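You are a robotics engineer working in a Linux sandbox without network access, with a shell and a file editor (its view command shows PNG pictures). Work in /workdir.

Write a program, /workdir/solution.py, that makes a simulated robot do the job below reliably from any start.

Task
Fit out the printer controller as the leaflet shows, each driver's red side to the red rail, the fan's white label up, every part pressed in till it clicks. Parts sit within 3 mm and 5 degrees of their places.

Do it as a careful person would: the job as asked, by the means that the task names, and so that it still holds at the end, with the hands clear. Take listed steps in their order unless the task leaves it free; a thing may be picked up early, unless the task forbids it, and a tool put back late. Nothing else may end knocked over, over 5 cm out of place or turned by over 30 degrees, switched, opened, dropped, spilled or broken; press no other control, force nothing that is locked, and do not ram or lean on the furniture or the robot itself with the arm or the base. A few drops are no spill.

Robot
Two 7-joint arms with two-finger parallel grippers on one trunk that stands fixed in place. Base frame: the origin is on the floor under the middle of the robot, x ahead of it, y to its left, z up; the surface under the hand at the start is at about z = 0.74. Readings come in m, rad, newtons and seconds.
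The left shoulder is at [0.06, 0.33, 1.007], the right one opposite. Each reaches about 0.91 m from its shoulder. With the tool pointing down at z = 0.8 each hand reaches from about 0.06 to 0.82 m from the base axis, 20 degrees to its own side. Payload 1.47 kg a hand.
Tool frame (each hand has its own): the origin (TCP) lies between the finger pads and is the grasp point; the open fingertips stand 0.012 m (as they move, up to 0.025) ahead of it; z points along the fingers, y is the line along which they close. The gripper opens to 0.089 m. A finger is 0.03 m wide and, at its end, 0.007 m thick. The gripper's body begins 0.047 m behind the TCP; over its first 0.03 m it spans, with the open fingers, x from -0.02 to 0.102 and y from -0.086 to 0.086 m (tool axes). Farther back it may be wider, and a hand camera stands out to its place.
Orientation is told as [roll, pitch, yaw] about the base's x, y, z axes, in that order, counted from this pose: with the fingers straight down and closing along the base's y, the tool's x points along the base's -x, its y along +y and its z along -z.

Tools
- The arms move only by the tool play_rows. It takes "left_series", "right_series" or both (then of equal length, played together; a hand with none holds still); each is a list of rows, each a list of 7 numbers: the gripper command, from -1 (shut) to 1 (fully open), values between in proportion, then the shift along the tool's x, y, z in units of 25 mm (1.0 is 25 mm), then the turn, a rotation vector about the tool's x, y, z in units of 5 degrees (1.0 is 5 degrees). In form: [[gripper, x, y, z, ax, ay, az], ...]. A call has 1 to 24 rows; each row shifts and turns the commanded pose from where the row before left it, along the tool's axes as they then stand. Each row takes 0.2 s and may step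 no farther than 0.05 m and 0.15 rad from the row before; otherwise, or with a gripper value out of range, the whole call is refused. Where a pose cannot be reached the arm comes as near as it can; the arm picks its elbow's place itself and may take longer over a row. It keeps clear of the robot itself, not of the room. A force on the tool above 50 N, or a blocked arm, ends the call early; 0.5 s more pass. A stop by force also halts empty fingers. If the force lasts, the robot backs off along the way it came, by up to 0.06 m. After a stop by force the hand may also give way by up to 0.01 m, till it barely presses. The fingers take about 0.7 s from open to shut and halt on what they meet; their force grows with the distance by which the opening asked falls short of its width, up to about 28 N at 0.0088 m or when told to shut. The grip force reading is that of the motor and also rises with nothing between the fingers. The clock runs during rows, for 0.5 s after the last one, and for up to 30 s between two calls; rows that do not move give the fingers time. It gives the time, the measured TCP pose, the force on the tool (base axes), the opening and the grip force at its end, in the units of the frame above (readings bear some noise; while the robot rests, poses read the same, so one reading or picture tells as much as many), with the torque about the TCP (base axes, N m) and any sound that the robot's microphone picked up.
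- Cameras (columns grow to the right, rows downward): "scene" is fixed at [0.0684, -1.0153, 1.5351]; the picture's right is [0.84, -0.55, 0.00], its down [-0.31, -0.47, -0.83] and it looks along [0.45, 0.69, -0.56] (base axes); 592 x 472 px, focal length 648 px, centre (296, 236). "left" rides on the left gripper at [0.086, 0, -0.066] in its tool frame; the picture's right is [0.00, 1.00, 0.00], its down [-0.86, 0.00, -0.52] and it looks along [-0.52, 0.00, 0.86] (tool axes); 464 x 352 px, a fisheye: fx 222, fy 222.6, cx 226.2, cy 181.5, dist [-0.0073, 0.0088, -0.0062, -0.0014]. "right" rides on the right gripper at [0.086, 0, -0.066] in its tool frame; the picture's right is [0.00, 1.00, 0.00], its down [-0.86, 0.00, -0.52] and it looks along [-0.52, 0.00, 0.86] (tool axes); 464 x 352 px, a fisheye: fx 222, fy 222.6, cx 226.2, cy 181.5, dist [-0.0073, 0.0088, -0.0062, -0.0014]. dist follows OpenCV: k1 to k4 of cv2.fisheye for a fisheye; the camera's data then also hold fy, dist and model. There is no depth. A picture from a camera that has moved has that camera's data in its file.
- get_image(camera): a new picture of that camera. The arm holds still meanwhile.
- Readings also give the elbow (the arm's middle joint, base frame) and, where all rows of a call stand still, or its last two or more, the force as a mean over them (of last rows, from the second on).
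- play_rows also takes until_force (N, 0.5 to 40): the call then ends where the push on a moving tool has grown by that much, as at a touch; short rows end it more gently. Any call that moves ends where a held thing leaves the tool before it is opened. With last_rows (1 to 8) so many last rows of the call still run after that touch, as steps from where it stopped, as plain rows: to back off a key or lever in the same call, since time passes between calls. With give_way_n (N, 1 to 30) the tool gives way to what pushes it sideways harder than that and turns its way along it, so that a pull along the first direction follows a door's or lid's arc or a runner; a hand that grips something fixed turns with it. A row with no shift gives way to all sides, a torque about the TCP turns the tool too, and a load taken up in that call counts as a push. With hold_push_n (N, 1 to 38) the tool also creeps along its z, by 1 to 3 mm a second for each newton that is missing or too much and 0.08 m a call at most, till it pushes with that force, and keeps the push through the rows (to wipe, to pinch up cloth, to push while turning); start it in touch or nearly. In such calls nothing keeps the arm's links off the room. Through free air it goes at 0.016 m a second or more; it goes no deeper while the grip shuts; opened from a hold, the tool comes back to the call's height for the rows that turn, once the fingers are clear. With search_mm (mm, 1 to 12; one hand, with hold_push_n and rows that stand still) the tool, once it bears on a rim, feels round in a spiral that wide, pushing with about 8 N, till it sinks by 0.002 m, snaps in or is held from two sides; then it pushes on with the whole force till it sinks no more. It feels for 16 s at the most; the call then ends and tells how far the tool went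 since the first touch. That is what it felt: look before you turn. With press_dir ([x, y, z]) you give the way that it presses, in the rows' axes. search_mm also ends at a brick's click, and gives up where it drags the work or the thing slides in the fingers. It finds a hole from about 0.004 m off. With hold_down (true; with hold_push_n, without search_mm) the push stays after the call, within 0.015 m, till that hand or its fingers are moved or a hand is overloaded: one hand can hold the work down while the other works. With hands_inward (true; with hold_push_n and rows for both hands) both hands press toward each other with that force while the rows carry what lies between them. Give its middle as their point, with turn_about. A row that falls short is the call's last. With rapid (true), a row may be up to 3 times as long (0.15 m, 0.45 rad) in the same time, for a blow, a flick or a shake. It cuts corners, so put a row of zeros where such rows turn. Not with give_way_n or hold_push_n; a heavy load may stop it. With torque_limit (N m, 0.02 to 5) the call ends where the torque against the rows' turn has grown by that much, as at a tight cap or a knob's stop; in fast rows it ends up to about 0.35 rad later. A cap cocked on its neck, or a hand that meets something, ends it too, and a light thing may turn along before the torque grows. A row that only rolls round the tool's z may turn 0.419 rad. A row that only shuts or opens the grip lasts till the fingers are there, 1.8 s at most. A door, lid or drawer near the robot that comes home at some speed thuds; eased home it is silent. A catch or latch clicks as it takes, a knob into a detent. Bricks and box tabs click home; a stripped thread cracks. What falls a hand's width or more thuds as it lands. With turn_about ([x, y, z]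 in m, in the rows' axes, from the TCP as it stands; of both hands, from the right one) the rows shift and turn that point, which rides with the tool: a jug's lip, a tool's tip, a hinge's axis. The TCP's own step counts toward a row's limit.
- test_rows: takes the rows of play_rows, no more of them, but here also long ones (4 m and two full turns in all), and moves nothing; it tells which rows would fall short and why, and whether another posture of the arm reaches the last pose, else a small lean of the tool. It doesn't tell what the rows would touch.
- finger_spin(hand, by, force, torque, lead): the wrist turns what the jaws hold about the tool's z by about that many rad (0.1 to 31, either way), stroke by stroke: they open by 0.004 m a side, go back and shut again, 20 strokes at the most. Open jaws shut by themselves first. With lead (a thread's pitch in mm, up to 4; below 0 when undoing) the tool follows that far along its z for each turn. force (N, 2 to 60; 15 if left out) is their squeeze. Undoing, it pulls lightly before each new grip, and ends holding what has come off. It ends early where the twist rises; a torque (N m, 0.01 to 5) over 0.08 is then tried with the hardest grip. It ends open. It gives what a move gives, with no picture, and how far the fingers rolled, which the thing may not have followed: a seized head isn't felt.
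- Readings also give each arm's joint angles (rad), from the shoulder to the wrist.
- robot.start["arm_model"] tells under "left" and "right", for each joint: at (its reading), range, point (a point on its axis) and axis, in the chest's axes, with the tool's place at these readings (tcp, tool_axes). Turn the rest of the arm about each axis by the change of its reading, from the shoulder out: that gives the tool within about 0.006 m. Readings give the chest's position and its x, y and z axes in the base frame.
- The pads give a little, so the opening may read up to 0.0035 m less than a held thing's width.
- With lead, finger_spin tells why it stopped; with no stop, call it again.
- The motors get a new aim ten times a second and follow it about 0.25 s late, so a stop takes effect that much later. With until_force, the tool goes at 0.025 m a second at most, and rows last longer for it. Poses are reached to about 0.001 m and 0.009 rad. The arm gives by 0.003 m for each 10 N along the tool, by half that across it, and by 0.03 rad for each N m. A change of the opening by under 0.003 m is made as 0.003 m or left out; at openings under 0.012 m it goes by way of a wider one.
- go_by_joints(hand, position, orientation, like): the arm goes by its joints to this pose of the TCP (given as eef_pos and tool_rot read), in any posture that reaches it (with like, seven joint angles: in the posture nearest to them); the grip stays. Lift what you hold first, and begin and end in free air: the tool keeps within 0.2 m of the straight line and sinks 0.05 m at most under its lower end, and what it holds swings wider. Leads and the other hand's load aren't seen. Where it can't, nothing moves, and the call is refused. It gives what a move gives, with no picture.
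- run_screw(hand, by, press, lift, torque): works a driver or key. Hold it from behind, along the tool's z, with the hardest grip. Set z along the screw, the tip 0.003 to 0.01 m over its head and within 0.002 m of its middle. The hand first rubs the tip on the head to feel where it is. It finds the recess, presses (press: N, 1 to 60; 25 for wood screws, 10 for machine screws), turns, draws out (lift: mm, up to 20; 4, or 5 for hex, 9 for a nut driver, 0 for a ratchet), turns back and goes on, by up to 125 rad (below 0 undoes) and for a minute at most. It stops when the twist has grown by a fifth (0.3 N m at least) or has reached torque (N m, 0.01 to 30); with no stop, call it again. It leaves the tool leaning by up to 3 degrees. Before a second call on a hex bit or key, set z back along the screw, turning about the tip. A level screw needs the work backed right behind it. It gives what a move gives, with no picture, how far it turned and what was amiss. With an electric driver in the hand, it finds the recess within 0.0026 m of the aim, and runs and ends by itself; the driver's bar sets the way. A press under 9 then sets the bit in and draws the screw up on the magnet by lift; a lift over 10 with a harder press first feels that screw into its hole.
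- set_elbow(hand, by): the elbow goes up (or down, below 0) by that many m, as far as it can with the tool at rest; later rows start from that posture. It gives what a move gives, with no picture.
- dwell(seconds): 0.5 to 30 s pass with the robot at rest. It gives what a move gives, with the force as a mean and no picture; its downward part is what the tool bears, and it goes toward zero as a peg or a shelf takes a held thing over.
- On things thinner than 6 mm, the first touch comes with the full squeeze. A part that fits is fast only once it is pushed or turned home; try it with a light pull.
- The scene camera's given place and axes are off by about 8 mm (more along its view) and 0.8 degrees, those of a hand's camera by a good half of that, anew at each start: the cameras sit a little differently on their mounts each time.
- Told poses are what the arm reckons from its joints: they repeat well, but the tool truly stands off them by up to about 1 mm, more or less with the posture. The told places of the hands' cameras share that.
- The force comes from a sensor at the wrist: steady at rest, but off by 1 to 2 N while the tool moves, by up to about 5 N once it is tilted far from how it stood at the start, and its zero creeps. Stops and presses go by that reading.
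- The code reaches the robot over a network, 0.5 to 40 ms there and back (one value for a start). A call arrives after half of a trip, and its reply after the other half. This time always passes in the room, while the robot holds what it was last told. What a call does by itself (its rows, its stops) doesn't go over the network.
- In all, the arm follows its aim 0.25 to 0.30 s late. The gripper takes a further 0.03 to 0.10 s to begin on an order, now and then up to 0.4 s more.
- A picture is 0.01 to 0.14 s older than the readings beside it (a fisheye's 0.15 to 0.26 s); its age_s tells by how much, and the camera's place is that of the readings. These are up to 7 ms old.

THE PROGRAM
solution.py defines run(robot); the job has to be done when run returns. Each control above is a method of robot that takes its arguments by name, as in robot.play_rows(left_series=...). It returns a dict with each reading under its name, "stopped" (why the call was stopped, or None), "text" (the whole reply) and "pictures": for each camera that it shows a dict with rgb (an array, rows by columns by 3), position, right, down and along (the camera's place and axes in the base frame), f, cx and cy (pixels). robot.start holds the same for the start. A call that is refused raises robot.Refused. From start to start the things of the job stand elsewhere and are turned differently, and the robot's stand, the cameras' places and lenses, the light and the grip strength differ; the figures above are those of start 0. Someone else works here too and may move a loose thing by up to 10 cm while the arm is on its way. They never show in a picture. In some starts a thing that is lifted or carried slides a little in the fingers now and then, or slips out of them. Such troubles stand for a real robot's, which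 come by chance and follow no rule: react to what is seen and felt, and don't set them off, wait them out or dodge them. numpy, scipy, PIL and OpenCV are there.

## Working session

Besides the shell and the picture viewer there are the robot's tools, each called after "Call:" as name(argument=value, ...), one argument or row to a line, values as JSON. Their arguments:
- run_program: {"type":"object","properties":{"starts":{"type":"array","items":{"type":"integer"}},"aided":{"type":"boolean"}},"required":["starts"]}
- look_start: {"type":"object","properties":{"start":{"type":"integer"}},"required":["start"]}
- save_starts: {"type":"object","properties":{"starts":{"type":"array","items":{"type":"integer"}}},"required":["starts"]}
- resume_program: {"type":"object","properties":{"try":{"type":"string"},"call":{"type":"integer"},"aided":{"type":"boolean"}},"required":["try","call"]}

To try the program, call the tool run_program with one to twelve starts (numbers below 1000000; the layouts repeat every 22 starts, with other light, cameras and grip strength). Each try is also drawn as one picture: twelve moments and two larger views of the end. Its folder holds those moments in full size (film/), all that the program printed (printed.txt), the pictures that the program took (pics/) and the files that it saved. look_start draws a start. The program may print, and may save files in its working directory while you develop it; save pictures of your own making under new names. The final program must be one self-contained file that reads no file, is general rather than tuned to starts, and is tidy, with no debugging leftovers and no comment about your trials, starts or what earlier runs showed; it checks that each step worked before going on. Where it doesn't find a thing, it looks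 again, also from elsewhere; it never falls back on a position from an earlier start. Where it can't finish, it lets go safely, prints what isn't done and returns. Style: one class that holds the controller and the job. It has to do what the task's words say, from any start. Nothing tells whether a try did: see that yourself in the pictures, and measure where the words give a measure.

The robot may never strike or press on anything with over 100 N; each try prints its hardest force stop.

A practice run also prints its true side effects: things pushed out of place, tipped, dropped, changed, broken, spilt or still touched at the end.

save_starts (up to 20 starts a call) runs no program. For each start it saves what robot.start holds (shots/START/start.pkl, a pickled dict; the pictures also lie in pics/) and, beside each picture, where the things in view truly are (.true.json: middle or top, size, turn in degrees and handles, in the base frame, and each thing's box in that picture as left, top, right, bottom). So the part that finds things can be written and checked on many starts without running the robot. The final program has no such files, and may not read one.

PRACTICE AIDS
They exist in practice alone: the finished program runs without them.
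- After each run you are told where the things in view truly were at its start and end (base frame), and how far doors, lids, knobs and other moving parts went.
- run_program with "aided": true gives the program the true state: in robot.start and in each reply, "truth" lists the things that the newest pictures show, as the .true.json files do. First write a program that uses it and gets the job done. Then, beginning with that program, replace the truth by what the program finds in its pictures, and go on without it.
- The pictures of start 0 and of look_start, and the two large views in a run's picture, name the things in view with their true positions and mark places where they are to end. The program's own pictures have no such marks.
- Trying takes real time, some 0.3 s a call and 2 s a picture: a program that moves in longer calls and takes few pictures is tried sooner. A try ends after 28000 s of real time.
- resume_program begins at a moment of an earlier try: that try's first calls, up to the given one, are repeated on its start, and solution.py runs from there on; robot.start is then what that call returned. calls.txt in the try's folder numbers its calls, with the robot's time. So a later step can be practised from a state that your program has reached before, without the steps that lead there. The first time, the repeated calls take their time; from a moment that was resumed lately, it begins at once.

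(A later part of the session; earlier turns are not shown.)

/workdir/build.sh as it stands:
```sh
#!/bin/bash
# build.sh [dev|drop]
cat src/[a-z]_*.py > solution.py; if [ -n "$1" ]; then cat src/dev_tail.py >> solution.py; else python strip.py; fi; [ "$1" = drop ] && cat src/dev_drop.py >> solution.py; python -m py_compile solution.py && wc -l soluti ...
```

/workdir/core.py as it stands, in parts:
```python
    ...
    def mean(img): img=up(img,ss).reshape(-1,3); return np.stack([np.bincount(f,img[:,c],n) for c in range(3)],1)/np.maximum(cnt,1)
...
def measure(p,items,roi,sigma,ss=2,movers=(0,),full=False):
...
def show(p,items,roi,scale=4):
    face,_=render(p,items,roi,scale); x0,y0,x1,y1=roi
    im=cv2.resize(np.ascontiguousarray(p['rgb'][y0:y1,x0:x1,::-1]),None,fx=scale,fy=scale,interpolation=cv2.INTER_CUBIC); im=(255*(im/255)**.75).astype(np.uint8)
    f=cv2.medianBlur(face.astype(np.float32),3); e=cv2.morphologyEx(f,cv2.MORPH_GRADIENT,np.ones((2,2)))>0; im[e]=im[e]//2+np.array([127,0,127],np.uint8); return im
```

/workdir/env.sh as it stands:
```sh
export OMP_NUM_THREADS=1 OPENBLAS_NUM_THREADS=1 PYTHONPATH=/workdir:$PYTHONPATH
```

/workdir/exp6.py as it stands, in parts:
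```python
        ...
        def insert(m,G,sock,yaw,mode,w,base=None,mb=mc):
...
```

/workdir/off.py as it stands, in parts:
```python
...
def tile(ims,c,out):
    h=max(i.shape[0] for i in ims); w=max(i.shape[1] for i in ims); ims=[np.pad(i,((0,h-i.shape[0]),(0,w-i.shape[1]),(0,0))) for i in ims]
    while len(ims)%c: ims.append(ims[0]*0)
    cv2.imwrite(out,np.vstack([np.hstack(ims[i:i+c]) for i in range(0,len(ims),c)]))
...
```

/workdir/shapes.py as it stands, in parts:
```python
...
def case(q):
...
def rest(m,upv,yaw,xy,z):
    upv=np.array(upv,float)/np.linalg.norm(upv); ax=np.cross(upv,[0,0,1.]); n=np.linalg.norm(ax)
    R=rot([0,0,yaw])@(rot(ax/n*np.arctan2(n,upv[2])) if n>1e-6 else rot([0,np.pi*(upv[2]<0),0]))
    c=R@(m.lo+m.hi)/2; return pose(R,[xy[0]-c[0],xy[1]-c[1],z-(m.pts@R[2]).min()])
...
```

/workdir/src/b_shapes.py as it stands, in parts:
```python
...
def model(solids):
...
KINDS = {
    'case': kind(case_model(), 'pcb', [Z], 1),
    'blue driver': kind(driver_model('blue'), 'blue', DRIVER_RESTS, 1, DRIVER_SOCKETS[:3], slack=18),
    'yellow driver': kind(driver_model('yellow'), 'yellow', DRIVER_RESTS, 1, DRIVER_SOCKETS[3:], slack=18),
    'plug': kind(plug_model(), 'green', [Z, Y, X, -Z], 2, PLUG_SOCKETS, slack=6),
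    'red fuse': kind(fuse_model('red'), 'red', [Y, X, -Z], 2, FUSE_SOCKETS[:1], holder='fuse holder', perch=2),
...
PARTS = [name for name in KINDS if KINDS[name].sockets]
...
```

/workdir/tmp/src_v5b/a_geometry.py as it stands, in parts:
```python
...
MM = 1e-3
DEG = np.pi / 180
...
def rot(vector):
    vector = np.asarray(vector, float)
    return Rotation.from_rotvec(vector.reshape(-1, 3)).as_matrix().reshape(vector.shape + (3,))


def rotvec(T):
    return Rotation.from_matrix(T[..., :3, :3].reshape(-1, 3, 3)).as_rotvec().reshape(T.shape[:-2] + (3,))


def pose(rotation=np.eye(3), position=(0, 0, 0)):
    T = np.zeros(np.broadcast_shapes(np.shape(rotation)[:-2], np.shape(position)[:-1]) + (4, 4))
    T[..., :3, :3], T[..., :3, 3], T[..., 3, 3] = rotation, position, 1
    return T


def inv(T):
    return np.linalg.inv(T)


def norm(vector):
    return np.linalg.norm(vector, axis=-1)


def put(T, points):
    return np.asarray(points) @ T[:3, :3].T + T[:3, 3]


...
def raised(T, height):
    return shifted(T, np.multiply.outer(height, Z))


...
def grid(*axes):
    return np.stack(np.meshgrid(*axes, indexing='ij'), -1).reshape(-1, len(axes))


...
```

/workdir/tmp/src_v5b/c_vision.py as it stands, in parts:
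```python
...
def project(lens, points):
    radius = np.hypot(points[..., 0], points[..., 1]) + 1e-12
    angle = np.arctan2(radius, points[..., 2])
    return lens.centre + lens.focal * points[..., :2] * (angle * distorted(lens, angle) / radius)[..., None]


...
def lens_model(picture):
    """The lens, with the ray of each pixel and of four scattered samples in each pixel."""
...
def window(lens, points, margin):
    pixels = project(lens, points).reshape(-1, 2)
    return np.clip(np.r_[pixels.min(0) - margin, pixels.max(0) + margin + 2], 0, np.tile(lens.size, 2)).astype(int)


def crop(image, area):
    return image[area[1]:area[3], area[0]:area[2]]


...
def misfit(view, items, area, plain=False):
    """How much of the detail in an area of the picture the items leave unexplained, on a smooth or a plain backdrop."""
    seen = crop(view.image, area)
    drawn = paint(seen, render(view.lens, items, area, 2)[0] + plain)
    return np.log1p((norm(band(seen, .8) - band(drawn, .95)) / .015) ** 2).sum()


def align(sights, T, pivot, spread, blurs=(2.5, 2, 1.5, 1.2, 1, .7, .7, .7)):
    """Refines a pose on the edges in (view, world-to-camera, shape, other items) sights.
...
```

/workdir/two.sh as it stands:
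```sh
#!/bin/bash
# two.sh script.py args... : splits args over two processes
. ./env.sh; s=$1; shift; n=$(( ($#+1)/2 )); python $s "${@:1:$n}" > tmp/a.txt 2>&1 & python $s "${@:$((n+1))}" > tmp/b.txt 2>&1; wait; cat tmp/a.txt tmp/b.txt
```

```bash
cd /workdir; ./build.sh; cp solution.py tmp/clean_v6.py; cp -r src tmp/src_v6; tail -25 solution.py
```

```text
1813 solution.py
        if self.plan(thing, None):
            places = [self.thing(thing.name, self.named(seat.base)[0].pose @ seat.pose)] + self.named(thing.kind.holder)
        else:
            places = [thing]
        thing.failures += [(None, np.eye(3))] * 4
        thing.inspected = False
        loose = [(min(self.distance(place, t) for place in places) - 2 * (self.middle(t)[2] - TABLE - BOARD[2]), t)
                 for t in self.others(thing) if t.name in PARTS and not t.seat]
        for distance, other in sorted(loose, key=lambda pair: pair[0] + .005 * len(pair[1].failures))[:3]:
            if distance < .05 and self.inspect(other) and self.transfer(other, None):
                return

    def run(self):
        jobs = [(name, socket) for name in PARTS for socket in KINDS[name].sockets]
        try:
            while jobs and self.fit(*jobs[0], jobs):
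                jobs.pop(0)
        finally:
            for hand in SIDE:
                self.park(hand)
            print('Not fitted: ' + ', '.join(name for name, _ in jobs) if jobs else 'All parts are fitted.')


def run(robot):
    Fitter(robot).run()
```

Call:
run_program(
  starts=[418,419,420,421,423,424,428,429,432,434,435,436],
  aided=false,
)

```text
start 418: the program ran to its end; ended at 1434 s after 916 calls; force stops 0; side effects: none; picture: runs/023_start418/film.png
truly, at the start (base frame, m): controller case middle [0.506, -0.087, 0.759], turned -21.0 degrees; driver module middle [0.741, -0.33, 0.76], turned 149.0 degrees; driver module middle [0.482, -0.32, 0.748], turned -62.0 degrees; driver module middle [0.614, -0.224, 0.76], turned 163.0 degrees; driver module middle [0.462, -0.241, 0.748], turned 35.0 degrees; driver module middle [0.563, -0.375, 0.76], turned -169.0 degrees; terminal plug middle [0.653, -0.437, 0.751], turned -6.0 degrees; terminal plug middle [0.751, -0.383, 0.758], turned 13.0 degrees; terminal plug middle [0.764, -0.257, 0.758], turned -57.0 degrees; flat fuse middle [0.578, 0.012, 0.755], turned 10.0 degrees; flat fuse middle [0.525, 0.09, 0.755], turned -132.0 degrees; wifi module middle [0.554, 0.145, 0.767], turned -90.0 degrees; controller lid middle [0.721, 0.162, 0.774], turned 120.0 degrees; lid fan middle [0.741, -0.061, 0.762], turned -22.0 degrees; controller kit board middle [0.659, -0.09, 0.75], turned -90.0 degrees
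truly, at the end (base frame, m): controller case middle [0.61, -0.12, 0.762], turned -21.0 degrees; controller lid middle [0.61, -0.12, 0.788], turned 159.0 degrees; lid fan middle [0.61, -0.12, 0.809], turned -21.0 degrees; microfibre cloth middle [0.658, -0.563, 0.76], its own corners [[0.646, -0.548, 0.741], [0.603, -0.633, 0.741], [0.73, -0.577, 0.741], [0.723, -0.46, 0.741]], 22% lying open
All parts are fitted.

start 419: the program ran to its end; ended at 1858 s after 1159 calls; force stops 0; side effects: none; picture: runs/023_start419/film.png
truly, at the start (base frame, m): controller case middle [0.653, 0.018, 0.762], turned -91.0 degrees; driver module middle [0.822, -0.199, 0.76], turned -115.0 degrees; driver module middle [0.517, -0.058, 0.748], turned -133.0 degrees; driver module middle [0.713, -0.284, 0.76], turned -71.0 degrees; driver module middle [0.53, 0.05, 0.748], turned -142.0 degrees; driver module middle [0.812, -0.24, 0.76], turned -104.0 degrees; terminal plug middle [0.699, -0.215, 0.758], turned 99.0 degrees; terminal plug middle [0.718, -0.329, 0.749], turned -133.0 degrees; terminal plug middle [0.782, -0.279, 0.758], turned 63.0 degrees; flat fuse middle [0.613, 0.33, 0.755], turned 132.0 degrees; flat fuse middle [0.59, 0.157, 0.755], turned 4.0 degrees; wifi module middle [0.611, 0.254, 0.767], turned -91.0 degrees; controller lid middle [0.71, 0.294, 0.774], turned -92.0 degrees; lid fan middle [0.81, -0.088, 0.762], turned -21.0 degrees
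truly, at the end (base frame, m): controller case middle [0.628, 0.019, 0.762], turned -91.0 degrees; controller lid middle [0.628, 0.019, 0.788], turned -91.0 degrees; lid fan middle [0.628, 0.019, 0.809], turned 89.0 degrees
All parts are fitted.

start 420: the program ran to its end; ended at 1313 s after 857 calls; force stops 0; side effects: none; picture: runs/023_start420/film.png
truly, at the start (base frame, m): controller case middle [0.497, -0.057, 0.758], turned 47.0 degrees; driver module middle [0.544, -0.347, 0.76], turned 48.0 degrees; driver module middle [0.524, -0.286, 0.76], turned -110.0 degrees; driver module middle [0.611, -0.259, 0.76], turned 7.0 degrees; driver module middle [0.467, -0.206, 0.748], turned 143.0 degrees; driver module middle [0.742, -0.272, 0.76], turned 114.0 degrees; terminal plug middle [0.659, -0.28, 0.758], turned -116.0 degrees; terminal plug middle [0.687, -0.369, 0.758], turned 127.0 degrees; terminal plug middle [0.732, -0.203, 0.758], turned -32.0 degrees; flat fuse middle [0.534, 0.225, 0.755], turned -41.0 degrees; flat fuse middle [0.587, 0.083, 0.755], turned 86.0 degrees; wifi module middle [0.561, 0.178, 0.767], turned -91.0 degrees; controller lid middle [0.716, 0.217, 0.774], turned -96.0 degrees; lid fan middle [0.727, -0.156, 0.762], turned -94.0 degrees; microfibre cloth middle [0.658, -0.513, 0.76], its own corners [[0.646, -0.498, 0.741], [0.603, -0.583, 0.741], [0.73, -0.527, 0.741], [0.723, -0.41, 0.741]], 22% lying open
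truly, at the end (base frame, m): controller case middle [0.6, -0.047, 0.762], turned 46.0 degrees; controller lid middle [0.6, -0.047, 0.788], turned -134.0 degrees; lid fan middle [0.6, -0.047, 0.809], turned -134.0 degrees; microfibre cloth middle [0.658, -0.513, 0.76], its own corners [[0.646, -0.498, 0.741], [0.603, -0.583, 0.741], [0.73, -0.527, 0.741], [0.723, -0.41, 0.741]], 22% lying open
All parts are fitted.

start 421: the program ran to its end; ended at 1493 s after 940 calls; force stops 0; side effects: none; picture: runs/023_start421/film.png
truly, at the start (base frame, m): controller case middle [0.443, -0.085, 0.757], turned 12.0 degrees; driver module middle [0.69, -0.237, 0.76], turned 38.0 degrees; driver module middle [0.412, 0.057, 0.748], turned -99.0 degrees; driver module middle [0.554, -0.324, 0.76], turned -165.0 degrees; driver module middle [0.45, -0.185, 0.748], turned -141.0 degrees; driver module middle [0.613, -0.359, 0.76], turned -83.0 degrees; terminal plug middle [0.652, -0.211, 0.758], turned -148.0 degrees; terminal plug middle [0.665, -0.31, 0.758], turned -119.0 degrees; terminal plug middle [0.567, -0.188, 0.758], turned 3.0 degrees; flat fuse middle [0.447, 0.046, 0.743], turned 174.0 degrees; flat fuse middle [0.476, 0.086, 0.755], turned 43.0 degrees; wifi module middle [0.511, 0.187, 0.767], turned -91.0 degrees; controller lid middle [0.642, 0.151, 0.774], turned 149.0 degrees; lid fan middle [0.702, -0.126, 0.762], turned 74.0 degrees; microfibre cloth middle [0.608, -0.513, 0.76], its own corners [[0.596, -0.498, 0.741], [0.553, -0.582, 0.741], [0.68, -0.527, 0.741], [0.673, -0.41, 0.741]], 22% lying open; controller kit board middle [0.613, -0.049, 0.75], turned -91.0 degrees
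truly, at the end (base frame, m): controller case middle [0.553, -0.071, 0.762], turned 12.0 degrees; controller lid middle [0.553, -0.071, 0.788], turned 12.0 degrees; microfibre cloth middle [0.608, -0.513, 0.76], its own corners [[0.596, -0.498, 0.741], [0.553, -0.582, 0.741], [0.68, -0.527, 0.741], [0.673, -0.41, 0.741]], 22% lying open
All parts are fitted.

start 423: the program ran to its end; ended at 1257 s after 810 calls; force stops 0; side effects: none; picture: runs/023_start423/film.png
truly, at the start (base frame, m): controller case middle [0.549, -0.04, 0.762], turned -90.0 degrees; driver module middle [0.688, -0.232, 0.76], turned -59.0 degrees; driver module middle [0.448, 0.074, 0.748], turned 52.0 degrees; driver module middle [0.695, -0.27, 0.76], turned 18.0 degrees; driver module middle [0.427, -0.147, 0.748], turned -161.0 degrees; driver module middle [0.544, -0.344, 0.76], turned -15.0 degrees; terminal plug middle [0.598, -0.17, 0.758], turned 44.0 degrees; terminal plug middle [0.597, -0.307, 0.758], turned 3.0 degrees; terminal plug middle [0.705, -0.17, 0.758], turned -166.0 degrees; flat fuse middle [0.428, 0.007, 0.743], turned -20.0 degrees; flat fuse middle [0.406, -0.03, 0.743], turned 176.0 degrees; wifi module middle [0.504, 0.195, 0.767], turned -90.0 degrees; controller lid middle [0.643, 0.157, 0.774], turned 28.0 degrees; lid fan middle [0.684, -0.103, 0.762], turned -19.0 degrees; controller kit board middle [0.609, -0.04, 0.75], turned -90.0 degrees; microfibre cloth middle [0.608, -0.513, 0.76], its own corners [[0.596, -0.498, 0.741], [0.553, -0.582, 0.741], [0.68, -0.527, 0.741], [0.673, -0.41, 0.741]], 22% lying open
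truly, at the end (base frame, m): controller case middle [0.549, -0.04, 0.762], turned -90.0 degrees; terminal plug middle [0.522, -0.034, 0.775], turned 90.0 degrees; controller lid middle [0.549, -0.04, 0.788], turned 90.0 degrees; lid fan middle [0.549, -0.04, 0.809], turned -90.0 degrees; microfibre cloth middle [0.608, -0.513, 0.76], its own corners [[0.596, -0.498, 0.741], [0.553, -0.582, 0.741], [0.68, -0.527, 0.741], [0.673, -0.41, 0.741]], 22% lying open
All parts are fitted.

start 424: the program ran to its end; ended at 1279 s after 795 calls; force stops 0; side effects: none; picture: runs/023_start424/film.png
truly, at the start (base frame, m): controller case middle [0.43, -0.038, 0.757], turned 157.0 degrees; driver module middle [0.712, -0.24, 0.76], turned -86.0 degrees; driver module middle [0.441, -0.245, 0.748], turned 102.0 degrees; driver module middle [0.742, -0.188, 0.76], turned -14.0 degrees; driver module middle [0.456, 0.077, 0.748], turned -49.0 degrees; driver module middle [0.569, -0.085, 0.76], turned 6.0 degrees; terminal plug middle [0.624, -0.176, 0.758], turned 26.0 degrees; terminal plug middle [0.54, -0.312, 0.758], turned -10.0 degrees; terminal plug middle [0.673, -0.214, 0.758], turned -122.0 degrees; flat fuse middle [0.479, 0.245, 0.755], turned -92.0 degrees; flat fuse middle [0.536, 0.299, 0.755], turned -16.0 degrees; wifi module middle [0.505, 0.22, 0.767], turned -90.0 degrees; controller lid middle [0.683, 0.177, 0.774], turned 90.0 degrees; lid fan middle [0.579, -0.016, 0.762], turned 177.0 degrees; controller kit board middle [0.611, -0.015, 0.75], turned -90.0 degrees
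truly, at the end (base frame, m): controller case middle [0.35, -0.005, 0.75], turned 163.0 degrees; controller lid middle [0.35, -0.005, 0.776], turned 163.0 degrees; lid fan middle [0.35, -0.005, 0.797], turned -16.0 degrees; microfibre cloth middle [0.608, -0.513, 0.76], its own corners [[0.596, -0.498, 0.741], [0.553, -0.582, 0.741], [0.68, -0.527, 0.741], [0.673, -0.41, 0.741]], 22% lying open
All parts are fitted.

start 428: the program ran to its end; ended at 1387 s after 848 calls; force stops 0; side effects: none; picture: runs/023_start428/film.png
truly, at the start (base frame, m): controller case middle [0.457, -0.023, 0.759], turned -4.0 degrees; driver module middle [0.678, -0.245, 0.76], turned 81.0 degrees; driver module middle [0.429, -0.104, 0.748], turned -76.0 degrees; driver module middle [0.496, -0.327, 0.76], turned -72.0 degrees; driver module middle [0.435, -0.268, 0.748], turned -59.0 degrees; driver module middle [0.602, -0.233, 0.76], turned -70.0 degrees; terminal plug middle [0.669, -0.359, 0.758], turned -71.0 degrees; terminal plug middle [0.706, -0.332, 0.758], turned 136.0 degrees; terminal plug middle [0.624, -0.347, 0.758], turned 139.0 degrees; flat fuse middle [0.51, -0.112, 0.755], turned -19.0 degrees; flat fuse middle [0.44, 0.073, 0.743], turned 123.0 degrees; wifi module middle [0.504, 0.195, 0.767], turned -90.0 degrees; controller lid middle [0.611, 0.184, 0.774], turned 93.0 degrees; lid fan middle [0.722, -0.153, 0.762], turned -29.0 degrees; controller kit board middle [0.609, -0.04, 0.75], turned -90.0 degrees; microfibre cloth middle [0.608, -0.513, 0.76], its own corners [[0.596, -0.498, 0.741], [0.553, -0.582, 0.741], [0.68, -0.527, 0.741], [0.673, -0.41, 0.741]], 22% lying open
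truly, at the end (base frame, m): controller case middle [0.553, -0.023, 0.762], turned -4.0 degrees; controller lid middle [0.553, -0.023, 0.788], turned 176.0 degrees; lid fan middle [0.553, -0.023, 0.809], turned -94.0 degrees; microfibre cloth middle [0.608, -0.513, 0.76], its own corners [[0.596, -0.498, 0.741], [0.553, -0.582, 0.741], [0.68, -0.527, 0.741], [0.673, -0.41, 0.741]], 22% lying open
All parts are fitted.

start 429: the program ran to its end; ended at 1789 s after 1131 calls; force stops 0; side effects: none; picture: runs/023_start429/film.png
truly, at the start (base frame, m): controller case middle [0.699, 0.06, 0.762], turned -90.0 degrees; driver module middle [0.719, 0.174, 0.76], turned 9.0 degrees; driver module middle [0.589, -0.071, 0.748], turned -124.0 degrees; driver module middle [0.779, -0.228, 0.76], turned 116.0 degrees; driver module middle [0.586, 0.122, 0.748], turned 101.0 degrees; driver module middle [0.728, -0.164, 0.76], turned -174.0 degrees; terminal plug middle [0.758, -0.266, 0.758], turned -13.0 degrees; terminal plug middle [0.742, -0.214, 0.758], turned -84.0 degrees; terminal plug middle [0.837, -0.199, 0.758], turned 103.0 degrees; flat fuse middle [0.59, 0.2, 0.743], turned 12.0 degrees; flat fuse middle [0.608, -0.023, 0.743], turned -170.0 degrees; wifi module middle [0.654, 0.295, 0.767], turned -90.0 degrees; controller lid middle [0.768, 0.3, 0.774], turned -45.0 degrees; lid fan middle [0.83, -0.053, 0.762], turned -41.0 degrees
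truly, at the end (base frame, m): controller case middle [0.551, 0.025, 0.75], turned -90.0 degrees; controller lid middle [0.551, 0.025, 0.776], turned 90.0 degrees; lid fan middle [0.551, 0.025, 0.797], turned 0.0 degrees
All parts are fitted.

start 432: the program ran to its end; ended at 1339 s after 827 calls; force stops 0; side effects: none; picture: runs/023_start432/film.png
truly, at the start (base frame, m): controller case middle [0.53, -0.034, 0.76], turned -8.0 degrees; driver module middle [0.788, -0.258, 0.76], turned -46.0 degrees; driver module middle [0.535, -0.184, 0.76], turned -98.0 degrees; driver module middle [0.695, -0.315, 0.76], turned -139.0 degrees; driver module middle [0.49, -0.206, 0.748], turned 25.0 degrees; driver module middle [0.754, -0.182, 0.76], turned 156.0 degrees; terminal plug middle [0.632, -0.201, 0.758], turned -132.0 degrees; terminal plug middle [0.561, -0.32, 0.758], turned 33.0 degrees; terminal plug middle [0.73, -0.243, 0.758], turned 64.0 degrees; flat fuse middle [0.55, -0.136, 0.755], turned -41.0 degrees; flat fuse middle [0.558, 0.064, 0.755], turned 7.0 degrees; wifi module middle [0.562, 0.212, 0.767], turned -90.0 degrees; controller lid middle [0.702, 0.186, 0.774], turned 119.0 degrees; lid fan middle [0.729, -0.093, 0.762], turned 129.0 degrees; controller kit board middle [0.669, -0.022, 0.75], turned -90.0 degrees; microfibre cloth middle [0.658, -0.513, 0.76], its own corners [[0.646, -0.498, 0.741], [0.603, -0.583, 0.741], [0.73, -0.527, 0.741], [0.723, -0.41, 0.741]], 22% lying open
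truly, at the end (base frame, m): controller case middle [0.426, -0.032, 0.75], turned -8.0 degrees; controller lid middle [0.426, -0.032, 0.776], turned 172.0 degrees; lid fan middle [0.426, -0.032, 0.797], turned -98.0 degrees; microfibre cloth middle [0.658, -0.513, 0.76], its own corners [[0.646, -0.498, 0.741], [0.603, -0.583, 0.741], [0.73, -0.527, 0.741], [0.723, -0.41, 0.741]], 22% lying open
All parts are fitted.

start 434: the program ran to its end; ended at 1676 s after 1036 calls; force stops 0; side effects: none; picture: runs/023_start434/film.png
truly, at the start (base frame, m): controller case middle [0.602, -0.15, 0.762], turned -90.0 degrees; driver module middle [0.634, -0.468, 0.76], turned 10.0 degrees; driver module middle [0.577, -0.376, 0.76], turned -42.0 degrees; driver module middle [0.749, -0.408, 0.76], turned 37.0 degrees; driver module middle [0.508, -0.265, 0.748], turned 68.0 degrees; driver module middle [0.772, -0.358, 0.76], turned 10.0 degrees; terminal plug middle [0.583, -0.418, 0.758], turned 98.0 degrees; terminal plug middle [0.499, -0.424, 0.749], turned 94.0 degrees; terminal plug middle [0.62, -0.349, 0.758], turned 118.0 degrees; flat fuse middle [0.502, -0.153, 0.743], turned 52.0 degrees; flat fuse middle [0.465, -0.165, 0.743], turned -54.0 degrees; wifi module middle [0.558, 0.085, 0.767], turned -90.0 degrees; controller lid middle [0.687, 0.144, 0.774], turned -51.0 degrees; lid fan middle [0.77, -0.198, 0.762], turned 139.0 degrees; controller kit board middle [0.662, -0.15, 0.75], turned -90.0 degrees
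truly, at the end (base frame, m): controller case middle [0.603, -0.15, 0.762], turned -90.0 degrees; driver module middle [0.628, -0.098, 0.775], turned -90.0 degrees; driver module middle [0.628, -0.15, 0.775], turned -90.0 degrees; driver module middle [0.628, -0.124, 0.775], turned -90.0 degrees; driver module middle [0.628, -0.202, 0.776], turned -90.0 degrees; driver module middle [0.628, -0.176, 0.775], turned -90.0 degrees; terminal plug middle [0.576, -0.09, 0.774], turned 90.0 degrees; terminal plug middle [0.576, -0.117, 0.774], turned 90.0 degrees; terminal plug middle [0.576, -0.144, 0.774], turned -90.0 degrees; flat fuse middle [0.574, -0.174, 0.773], turned 90.0 degrees; flat fuse middle [0.574, -0.207, 0.773], turned 90.0 degrees; wifi module middle [0.6, -0.202, 0.777], turned -90.0 degrees; controller lid middle [0.603, -0.15, 0.788], turned -90.0 degrees; lid fan middle [0.603, -0.15, 0.809], turned 90.0 degrees; microfibre cloth middle [0.658, -0.613, 0.76], its own corners [[0.646, -0.598, 0.741], [0.603, -0.683, 0.741], [0.73, -0.627, 0.741], [0.723, -0.51, 0.741]], 22% lying open
All parts are fitted.

start 435: the program ran to its end; ended at 1672 s after 1078 calls; force stops 0; side effects: none; picture: runs/023_start435/film.png
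truly, at the start (base frame, m): controller case middle [0.619, -0.007, 0.761], turned 2.0 degrees; driver module middle [0.823, -0.196, 0.76], turned 177.0 degrees; driver module middle [0.549, -0.242, 0.748], turned -50.0 degrees; driver module middle [0.679, -0.316, 0.76], turned -171.0 degrees; driver module middle [0.553, -0.167, 0.748], turned 19.0 degrees; driver module middle [0.814, -0.277, 0.76], turned 73.0 degrees; terminal plug middle [0.717, -0.321, 0.758], turned -44.0 degrees; terminal plug middle [0.644, -0.311, 0.758], turned 0.0 degrees; terminal plug middle [0.725, -0.207, 0.758], turned -84.0 degrees; flat fuse middle [0.658, -0.164, 0.755], turned 90.0 degrees; flat fuse middle [0.604, 0.275, 0.755], turned 102.0 degrees; wifi module middle [0.605, 0.191, 0.767], turned -90.0 degrees; controller lid middle [0.712, 0.148, 0.774], turned -1.0 degrees; lid fan middle [0.819, 0.028, 0.762], turned 157.0 degrees
truly, at the end (base frame, m): controller case middle [0.465, -0.007, 0.75], turned 3.0 degrees; controller lid middle [0.465, -0.007, 0.776], turned 3.0 degrees; lid fan middle [0.465, -0.007, 0.797], turned -178.0 degrees
All parts are fitted.

start 436: the program ran to its end; ended at 1901 s after 1233 calls; force stops 0; side effects: none; picture: runs/023_start436/film.png
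truly, at the start (base frame, m): controller case middle [0.699, -0.14, 0.762], turned -90.0 degrees; driver module middle [0.866, -0.299, 0.76], turned -102.0 degrees; driver module middle [0.59, -0.258, 0.748], turned 127.0 degrees; driver module middle [0.765, -0.34, 0.76], turned 103.0 degrees; driver module middle [0.591, -0.156, 0.748], turned 52.0 degrees; driver module middle [0.715, -0.033, 0.76], turned 176.0 degrees; terminal plug middle [0.71, -0.46, 0.758], turned 135.0 degrees; terminal plug middle [0.834, -0.419, 0.758], turned -5.0 degrees; terminal plug middle [0.661, -0.392, 0.758], turned -85.0 degrees; flat fuse middle [0.569, -0.029, 0.743], turned -153.0 degrees; flat fuse middle [0.605, -0.112, 0.743], turned 24.0 degrees; wifi module middle [0.654, 0.095, 0.767], turned -90.0 degrees; controller lid middle [0.744, 0.101, 0.774], turned -104.0 degrees; lid fan middle [0.833, -0.225, 0.762], turned 163.0 degrees
truly, at the end (base frame, m): controller case middle [0.553, -0.081, 0.75], turned -89.0 degrees; controller lid middle [0.553, -0.081, 0.776], turned 91.0 degrees; lid fan middle [0.553, -0.081, 0.797], turned -179.0 degrees
All parts are fitted.
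```

```bash
cd /workdir; cmp solution.py tmp/clean_v6.py && echo same; ls runs/023_start421 runs/023_start421/film; ls runs/023_start421/pics | tail -8; for d in runs/023_*; do echo $d $(ls $d/pics/*.png | wc -l); done; tail -5 runs/023_start421/calls.txt
```

```text
same
runs/023_start421:
calls.txt
film
film.png
pics
printed.txt
solution.py

runs/023_start421/film:
00_0s.png
01_36s.png
02_117s.png
03_165s.png
04_231s.png
05_363s.png
06_510s.png
07_778s.png
08_909s.png
09_1064s.png
10_1311s.png
11_1493s.png
972_right.json
972_right.png
978_right.json
978_right.png
988_right.json
988_right.png
998_right.json
998_right.png
runs/023_start418 128
runs/023_start419 163
runs/023_start420 126
runs/023_start421 136
runs/023_start423 112
runs/023_start424 115
runs/023_start428 123
runs/023_start429 165
runs/023_start432 123
runs/023_start434 142
runs/023_start435 161
runs/023_start436 193
935 1487.5 s go_by_joints
936 1488.7 s play_rows
937 1488.7 s get_image
938 1492.1 s go_by_joints
939 1493.2 s play_rows
```

View /workdir/runs/023_start421/film.png

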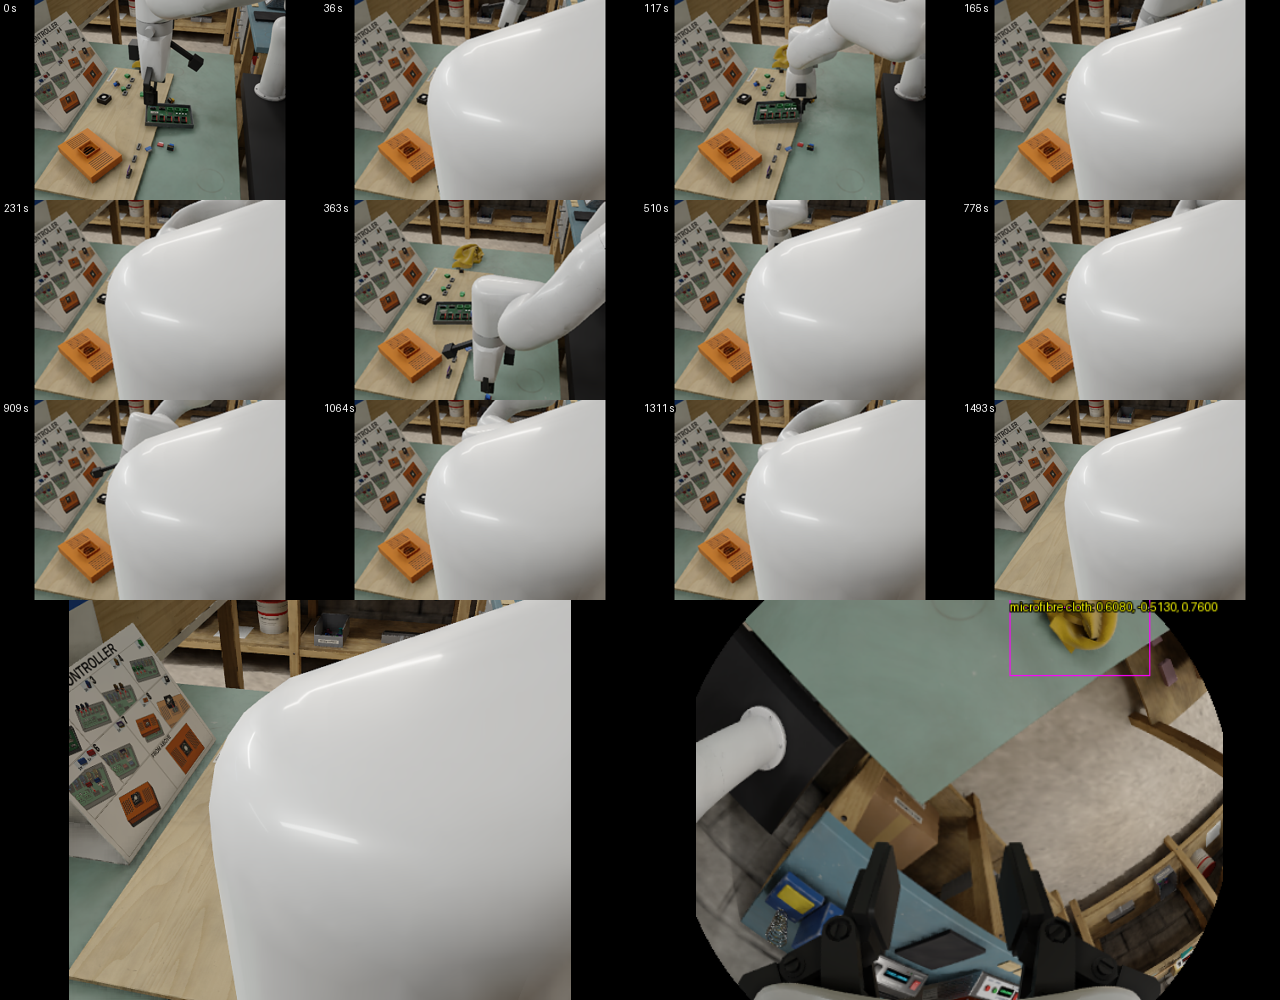

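```bash
cd /workdir; . ./env.sh; cat runs/023_start421/pics/998_right.json; echo; cat > tmp/vend.py <<'E'
# vend.py RUN : last view into the filled case and last view of the fan, for each try
import sys; sys.path.insert(0,'/workdir')
from off import *
import json
def pics(d): return sorted(glob.glob(d+'/pics/*.png'),key=lambda p:int(os.path.basename(p).split('_')[0]))[3:]
def share(p,name):
    h=cv2.cvtColor(cv2.imread(p),cv2.COLOR_BGR2HSV)[30:260,90:370]
    return ((h[...,0]>8)&(h[...,0]<21)&(h[...,1]>150)&(h[...,2]>70)).mean()
if __name__=='__main__':
  for d in sorted(glob.glob('runs/%s_start*'%sys.argv[1])):
    P=pics(d); print(d[-3:],' '.join('%d:%.0f'%(i-14,100*share(p,'')) for i,p in enumerate(P[-14:])))
E
python tmp/vend.py 023
```

```text
{"position": [0.6373, -0.0536, 0.9439], "right": [0.2032, -0.9791, -0.0083], "down": [-0.8423, -0.1791, 0.5084], "along": [-0.4991, -0.0963, -0.8611], "f": 222.0, "cx": 226.2, "cy": 181.5, "fy": 222.6, "dist": [-0.0073, 0.0088, -0.0062, -0.0014], "model": "fisheye", "age_s": 0.244}
418 -14:17 -13:24 -12:31 -11:40 -10:43 -9:49 -8:41 -7:2 -6:10 -5:7 -4:0 -3:0 -2:32 -1:33
419 -14:12 -13:39 -12:49 -11:37 -10:7 -9:6 -8:6 -7:5 -6:14 -5:0 -4:0 -3:0 -2:36 -1:34
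420 -14:0 -13:2 -12:1 -11:1 -10:10 -9:28 -8:33 -7:44 -6:27 -5:5 -4:1 -3:1 -2:33 -1:33
421 -14:0 -13:15 -12:16 -11:4 -10:0 -9:0 -8:37 -7:39 -6:34 -5:8 -4:5 -3:4 -2:33 -1:33
423 -14:4 -13:5 -12:1 -11:0 -10:14 -9:28 -8:29 -7:46 -6:31 -5:3 -4:1 -3:5 -2:18 -1:19
424 -14:0 -13:0 -12:2 -11:2 -10:24 -9:28 -8:44 -7:48 -6:39 -5:0 -4:0 -3:0 -2:34 -1:32
428 -14:1 -13:18 -12:1 -11:1 -10:30 -9:18 -8:40 -7:52 -6:41 -5:9 -4:6 -3:8 -2:35 -1:35
429 -14:24 -13:6 -12:30 -11:19 -10:19 -9:37 -8:28 -7:8 -6:1 -5:11 -4:5 -3:0 -2:34 -1:32
432 -14:5 -13:4 -12:1 -11:0 -10:20 -9:26 -8:36 -7:35 -6:31 -5:6 -4:0 -3:2 -2:30 -1:28
434 -14:23 -13:41 -12:45 -11:31 -10:41 -9:46 -8:34 -7:7 -6:4 -5:4 -4:0 -3:0 -2:33 -1:31
435 -14:0 -13:0 -12:18 -11:29 -10:41 -9:52 -8:41 -7:4 -6:5 -5:9 -4:2 -3:0 -2:32 -1:32
436 -14:25 -13:33 -12:30 -11:25 -10:47 -9:53 -8:39 -7:5 -6:4 -5:11 -4:0 -3:0 -2:40 -1:37
```

```bash
cd /workdir; . ./env.sh; cat > tmp/measure.py <<'E'
# measure.py RUN_startN:x:y:z:yaw ... : measures every part against its socket in the try's own late pictures
import sys; sys.path.insert(0,'/workdir')
from off import *
import json
def pics(d): return sorted(glob.glob(d+'/pics/*.png'),key=lambda p:int(os.path.basename(p).split('_')[0]))[3:]
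def load(p,L={}):
    j=json.load(open(p[:-3]+'json')); rgb=cv2.imread(p)[...,::-1]; key=j['f'],j['cx'],j['cy']
    if key not in L: L[key]=lens_model({**j,'rgb':rgb})
    R=Rotation.from_matrix(np.transpose([j[k] for k in('right','down','along')])).as_matrix()
    return Record(lens=L[key],image=rgb*np.float32(1/255),cam=pose(R,j['position']),path=p)
def green(v,T):
    pts=put(inv(v.cam)@T,grid(np.linspace(-.07,.07,29),np.linspace(-.042,.042,15),[0])); u=project(v.lens,pts).astype(int)
    ok=(u>0).all(1)&(u[:,0]<464)&(u[:,1]<255)&(pts[:,2]>0)
    if ok.mean()<.9: return 0
    c=v.image[u[ok,1],u[ok,0]]; return ((c[:,1]>1.25*c[:,0])&(c[:,1]>c[:,2])).mean()
def crop_at(v,T,hull,W):
    a=window(v.lens,put(inv(v.cam)@T,hull),6); im=np.ascontiguousarray(crop(v.image,a)[...,::-1]); s=min(W/im.shape[1],.72*W/im.shape[0])
    return (255*np.clip(cv2.resize(im,None,fx=s,fy=s,interpolation=cv2.INTER_CUBIC),0,1)**.8).astype(np.uint8)
for arg in sys.argv[1:]:
    d,*q=arg.split(':'); x,y,z,yaw=map(float,q); K=KINDS['case']; R=rot(yaw*DEG*Z); C=pose(R,np.array([x,y,z])*MM-R@K.model.middle)
    P=pics('runs/'+d); V=[load(p) for p in P[-32:]]; use=[v for v in V if green(v,C)>.2][-2:]
    seats=[(n,pose(position=np.array([*s,.5])*MM)) for n in PARTS[:-2] for s in KINDS[n].sockets]; S=[]
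    for v in use:
        tc=inv(v.cam); parts=lambda T:[(KINDS[n].model,tc@T@s) for n,s in seats]; T=C
        for blurs in((6,6,4,4,3),(2.5,2,1.5,1.2,1,.7,.7)): T=align([(v,tc,K.model,parts(T))],T,pose(np.eye(3),T[:3,3]),(8,8,8,2,2,3),blurs)
        v.case=tc@T; S.append(v)
    out=[]
    for i,(n,s) in enumerate(seats):
        M=KINDS[n].model; rest=lambda v:[(K.model,v.case)]+[(KINDS[m].model,v.case@t) for k,(m,t) in enumerate(seats) if k!=i]; fits=[]
        for h in(0,.003,.006):
            T0=raised(s,h); T=align([(v,v.case,M,rest(v)) for v in S],T0,pose(np.eye(3),put(T0,M.middle)),(1.5,1.5,6,4,4,8))
            fits.append((sum(misfit(v,[(M,v.case@T)]+rest(v),window(v.lens,put(v.case@s,M.points),8),True) for v in S),T))
        T=min(fits,key=lambda f:f[0])[1]; out.append((norm(put(T,M.middle)-put(s,M.middle))*1e3,norm(rotvec(inv(s)@T))/DEG))
    out=np.array(out); print(d,[os.path.basename(v.path) for v in use],'mm',out[:,0].round(1),'max deg %.1f'%out[:,1].max(),flush=True)
    a=crop_at(use[-1],C,K.hull,420); b=crop_at(V[-1],raised(C,.048),KINDS['fan'].hull*[1.8,1.8,1]-[0,0,.01],210)
    cv2.putText(a,d[-3:],(3,16),0,.6,(255,255,255),2); cv2.imwrite('tmp/m_%s_a.png'%d,a); cv2.imwrite('tmp/m_%s_b.png'%d,b)
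E
A=""; for s in 418:610:-120:762:-21 419:628:19:762:-91 420:600:-47:762:46 421:553:-71:762:12 423:549:-40:762:-90 424:350:-5:750:163 428:553:-23:762:-4 429:551:25:750:-90 432:426:-32:750:-8 434:603:-150:762:-90 435:465:-7:750:3 436:553:-81:750:-89; do A="$A 023_start$s"; done; timeout 550 ./two.sh tmp/measure.py $A
python - <<'E'
from off import *
tile([cv2.imread(p) for p in sorted(glob.glob('tmp/m_023_*_a.png'))],3,'tmp/show.png'); tile([cv2.imread(p) for p in sorted(glob.glob('tmp/m_023_*_b.png'))],6,'tmp/show2.png')
E
```

```text
023_start418 ['802_right.png', '867_left.png'] mm [0.5 1.2 0.3 2.2 0.2 0.6 1.6 2.  1.5 1.7 0.3] max deg 1.4
023_start419 ['1102_left.png', '1111_left.png'] mm [5.  6.9 5.4 4.5 4.4 3.4 4.2 3.2 3.9 2.5 2.5] max deg 1.2
023_start420 ['844_left.png', '850_left.png'] mm [3.3 2.6 1.9 2.  2.4 1.4 1.5 1.3 2.2 1.5 2.4] max deg 1.5
023_start421 ['824_right.png', '827_right.png'] mm [2.6 2.7 2.2 2.4 2.  1.1 1.  1.  1.9 0.8 0.8] max deg 0.9
023_start423 ['731_right.png', '738_right.png'] mm [2.3 1.7 5.4 3.5 1.6 1.2 0.9 1.5 0.6 7.8 2.6] max deg 3.2
023_start424 ['685_right.png', '792_left.png'] mm [3.9 3.9 3.5 4.2 4.2 0.4 0.4 1.6 0.6 6.4 0.9] max deg 1.2
023_start428 ['738_right.png', '787_right.png'] mm [2.4 2.3 4.6 0.9 3.5 0.5 0.5 0.7 2.6 2.  3. ] max deg 1.3
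023_start429 ['1071_left.png', '1080_left.png'] mm [3.1 2.1 3.1 2.2 2.7 2.5 2.8 5.7 6.1 3.7 2.6] max deg 5.0
023_start432 ['815_left.png', '821_left.png'] mm [8.8 9.3 6.8 3.3 1.5 7.3 6.9 6.9 6.6 4.3 2.5] max deg 4.5
023_start434 ['964_right.png', '1017_right.png'] mm [1.4 1.3 2.8 3.6 1.8 0.9 1.  1.  1.5 1.6 1. ] max deg 0.7
023_start435 ['997_left.png', '1002_left.png'] mm [1.9 2.3 2.7 2.5 2.7 0.3 1.1 1.  2.  0.9 1. ] max deg 1.5
023_start436 ['1149_left.png', '1209_left.png'] mm [2.7 2.6 3.  3.4 3.3 1.  1.1 1.7 1.9 2.8 1.6] max deg 1.1
```

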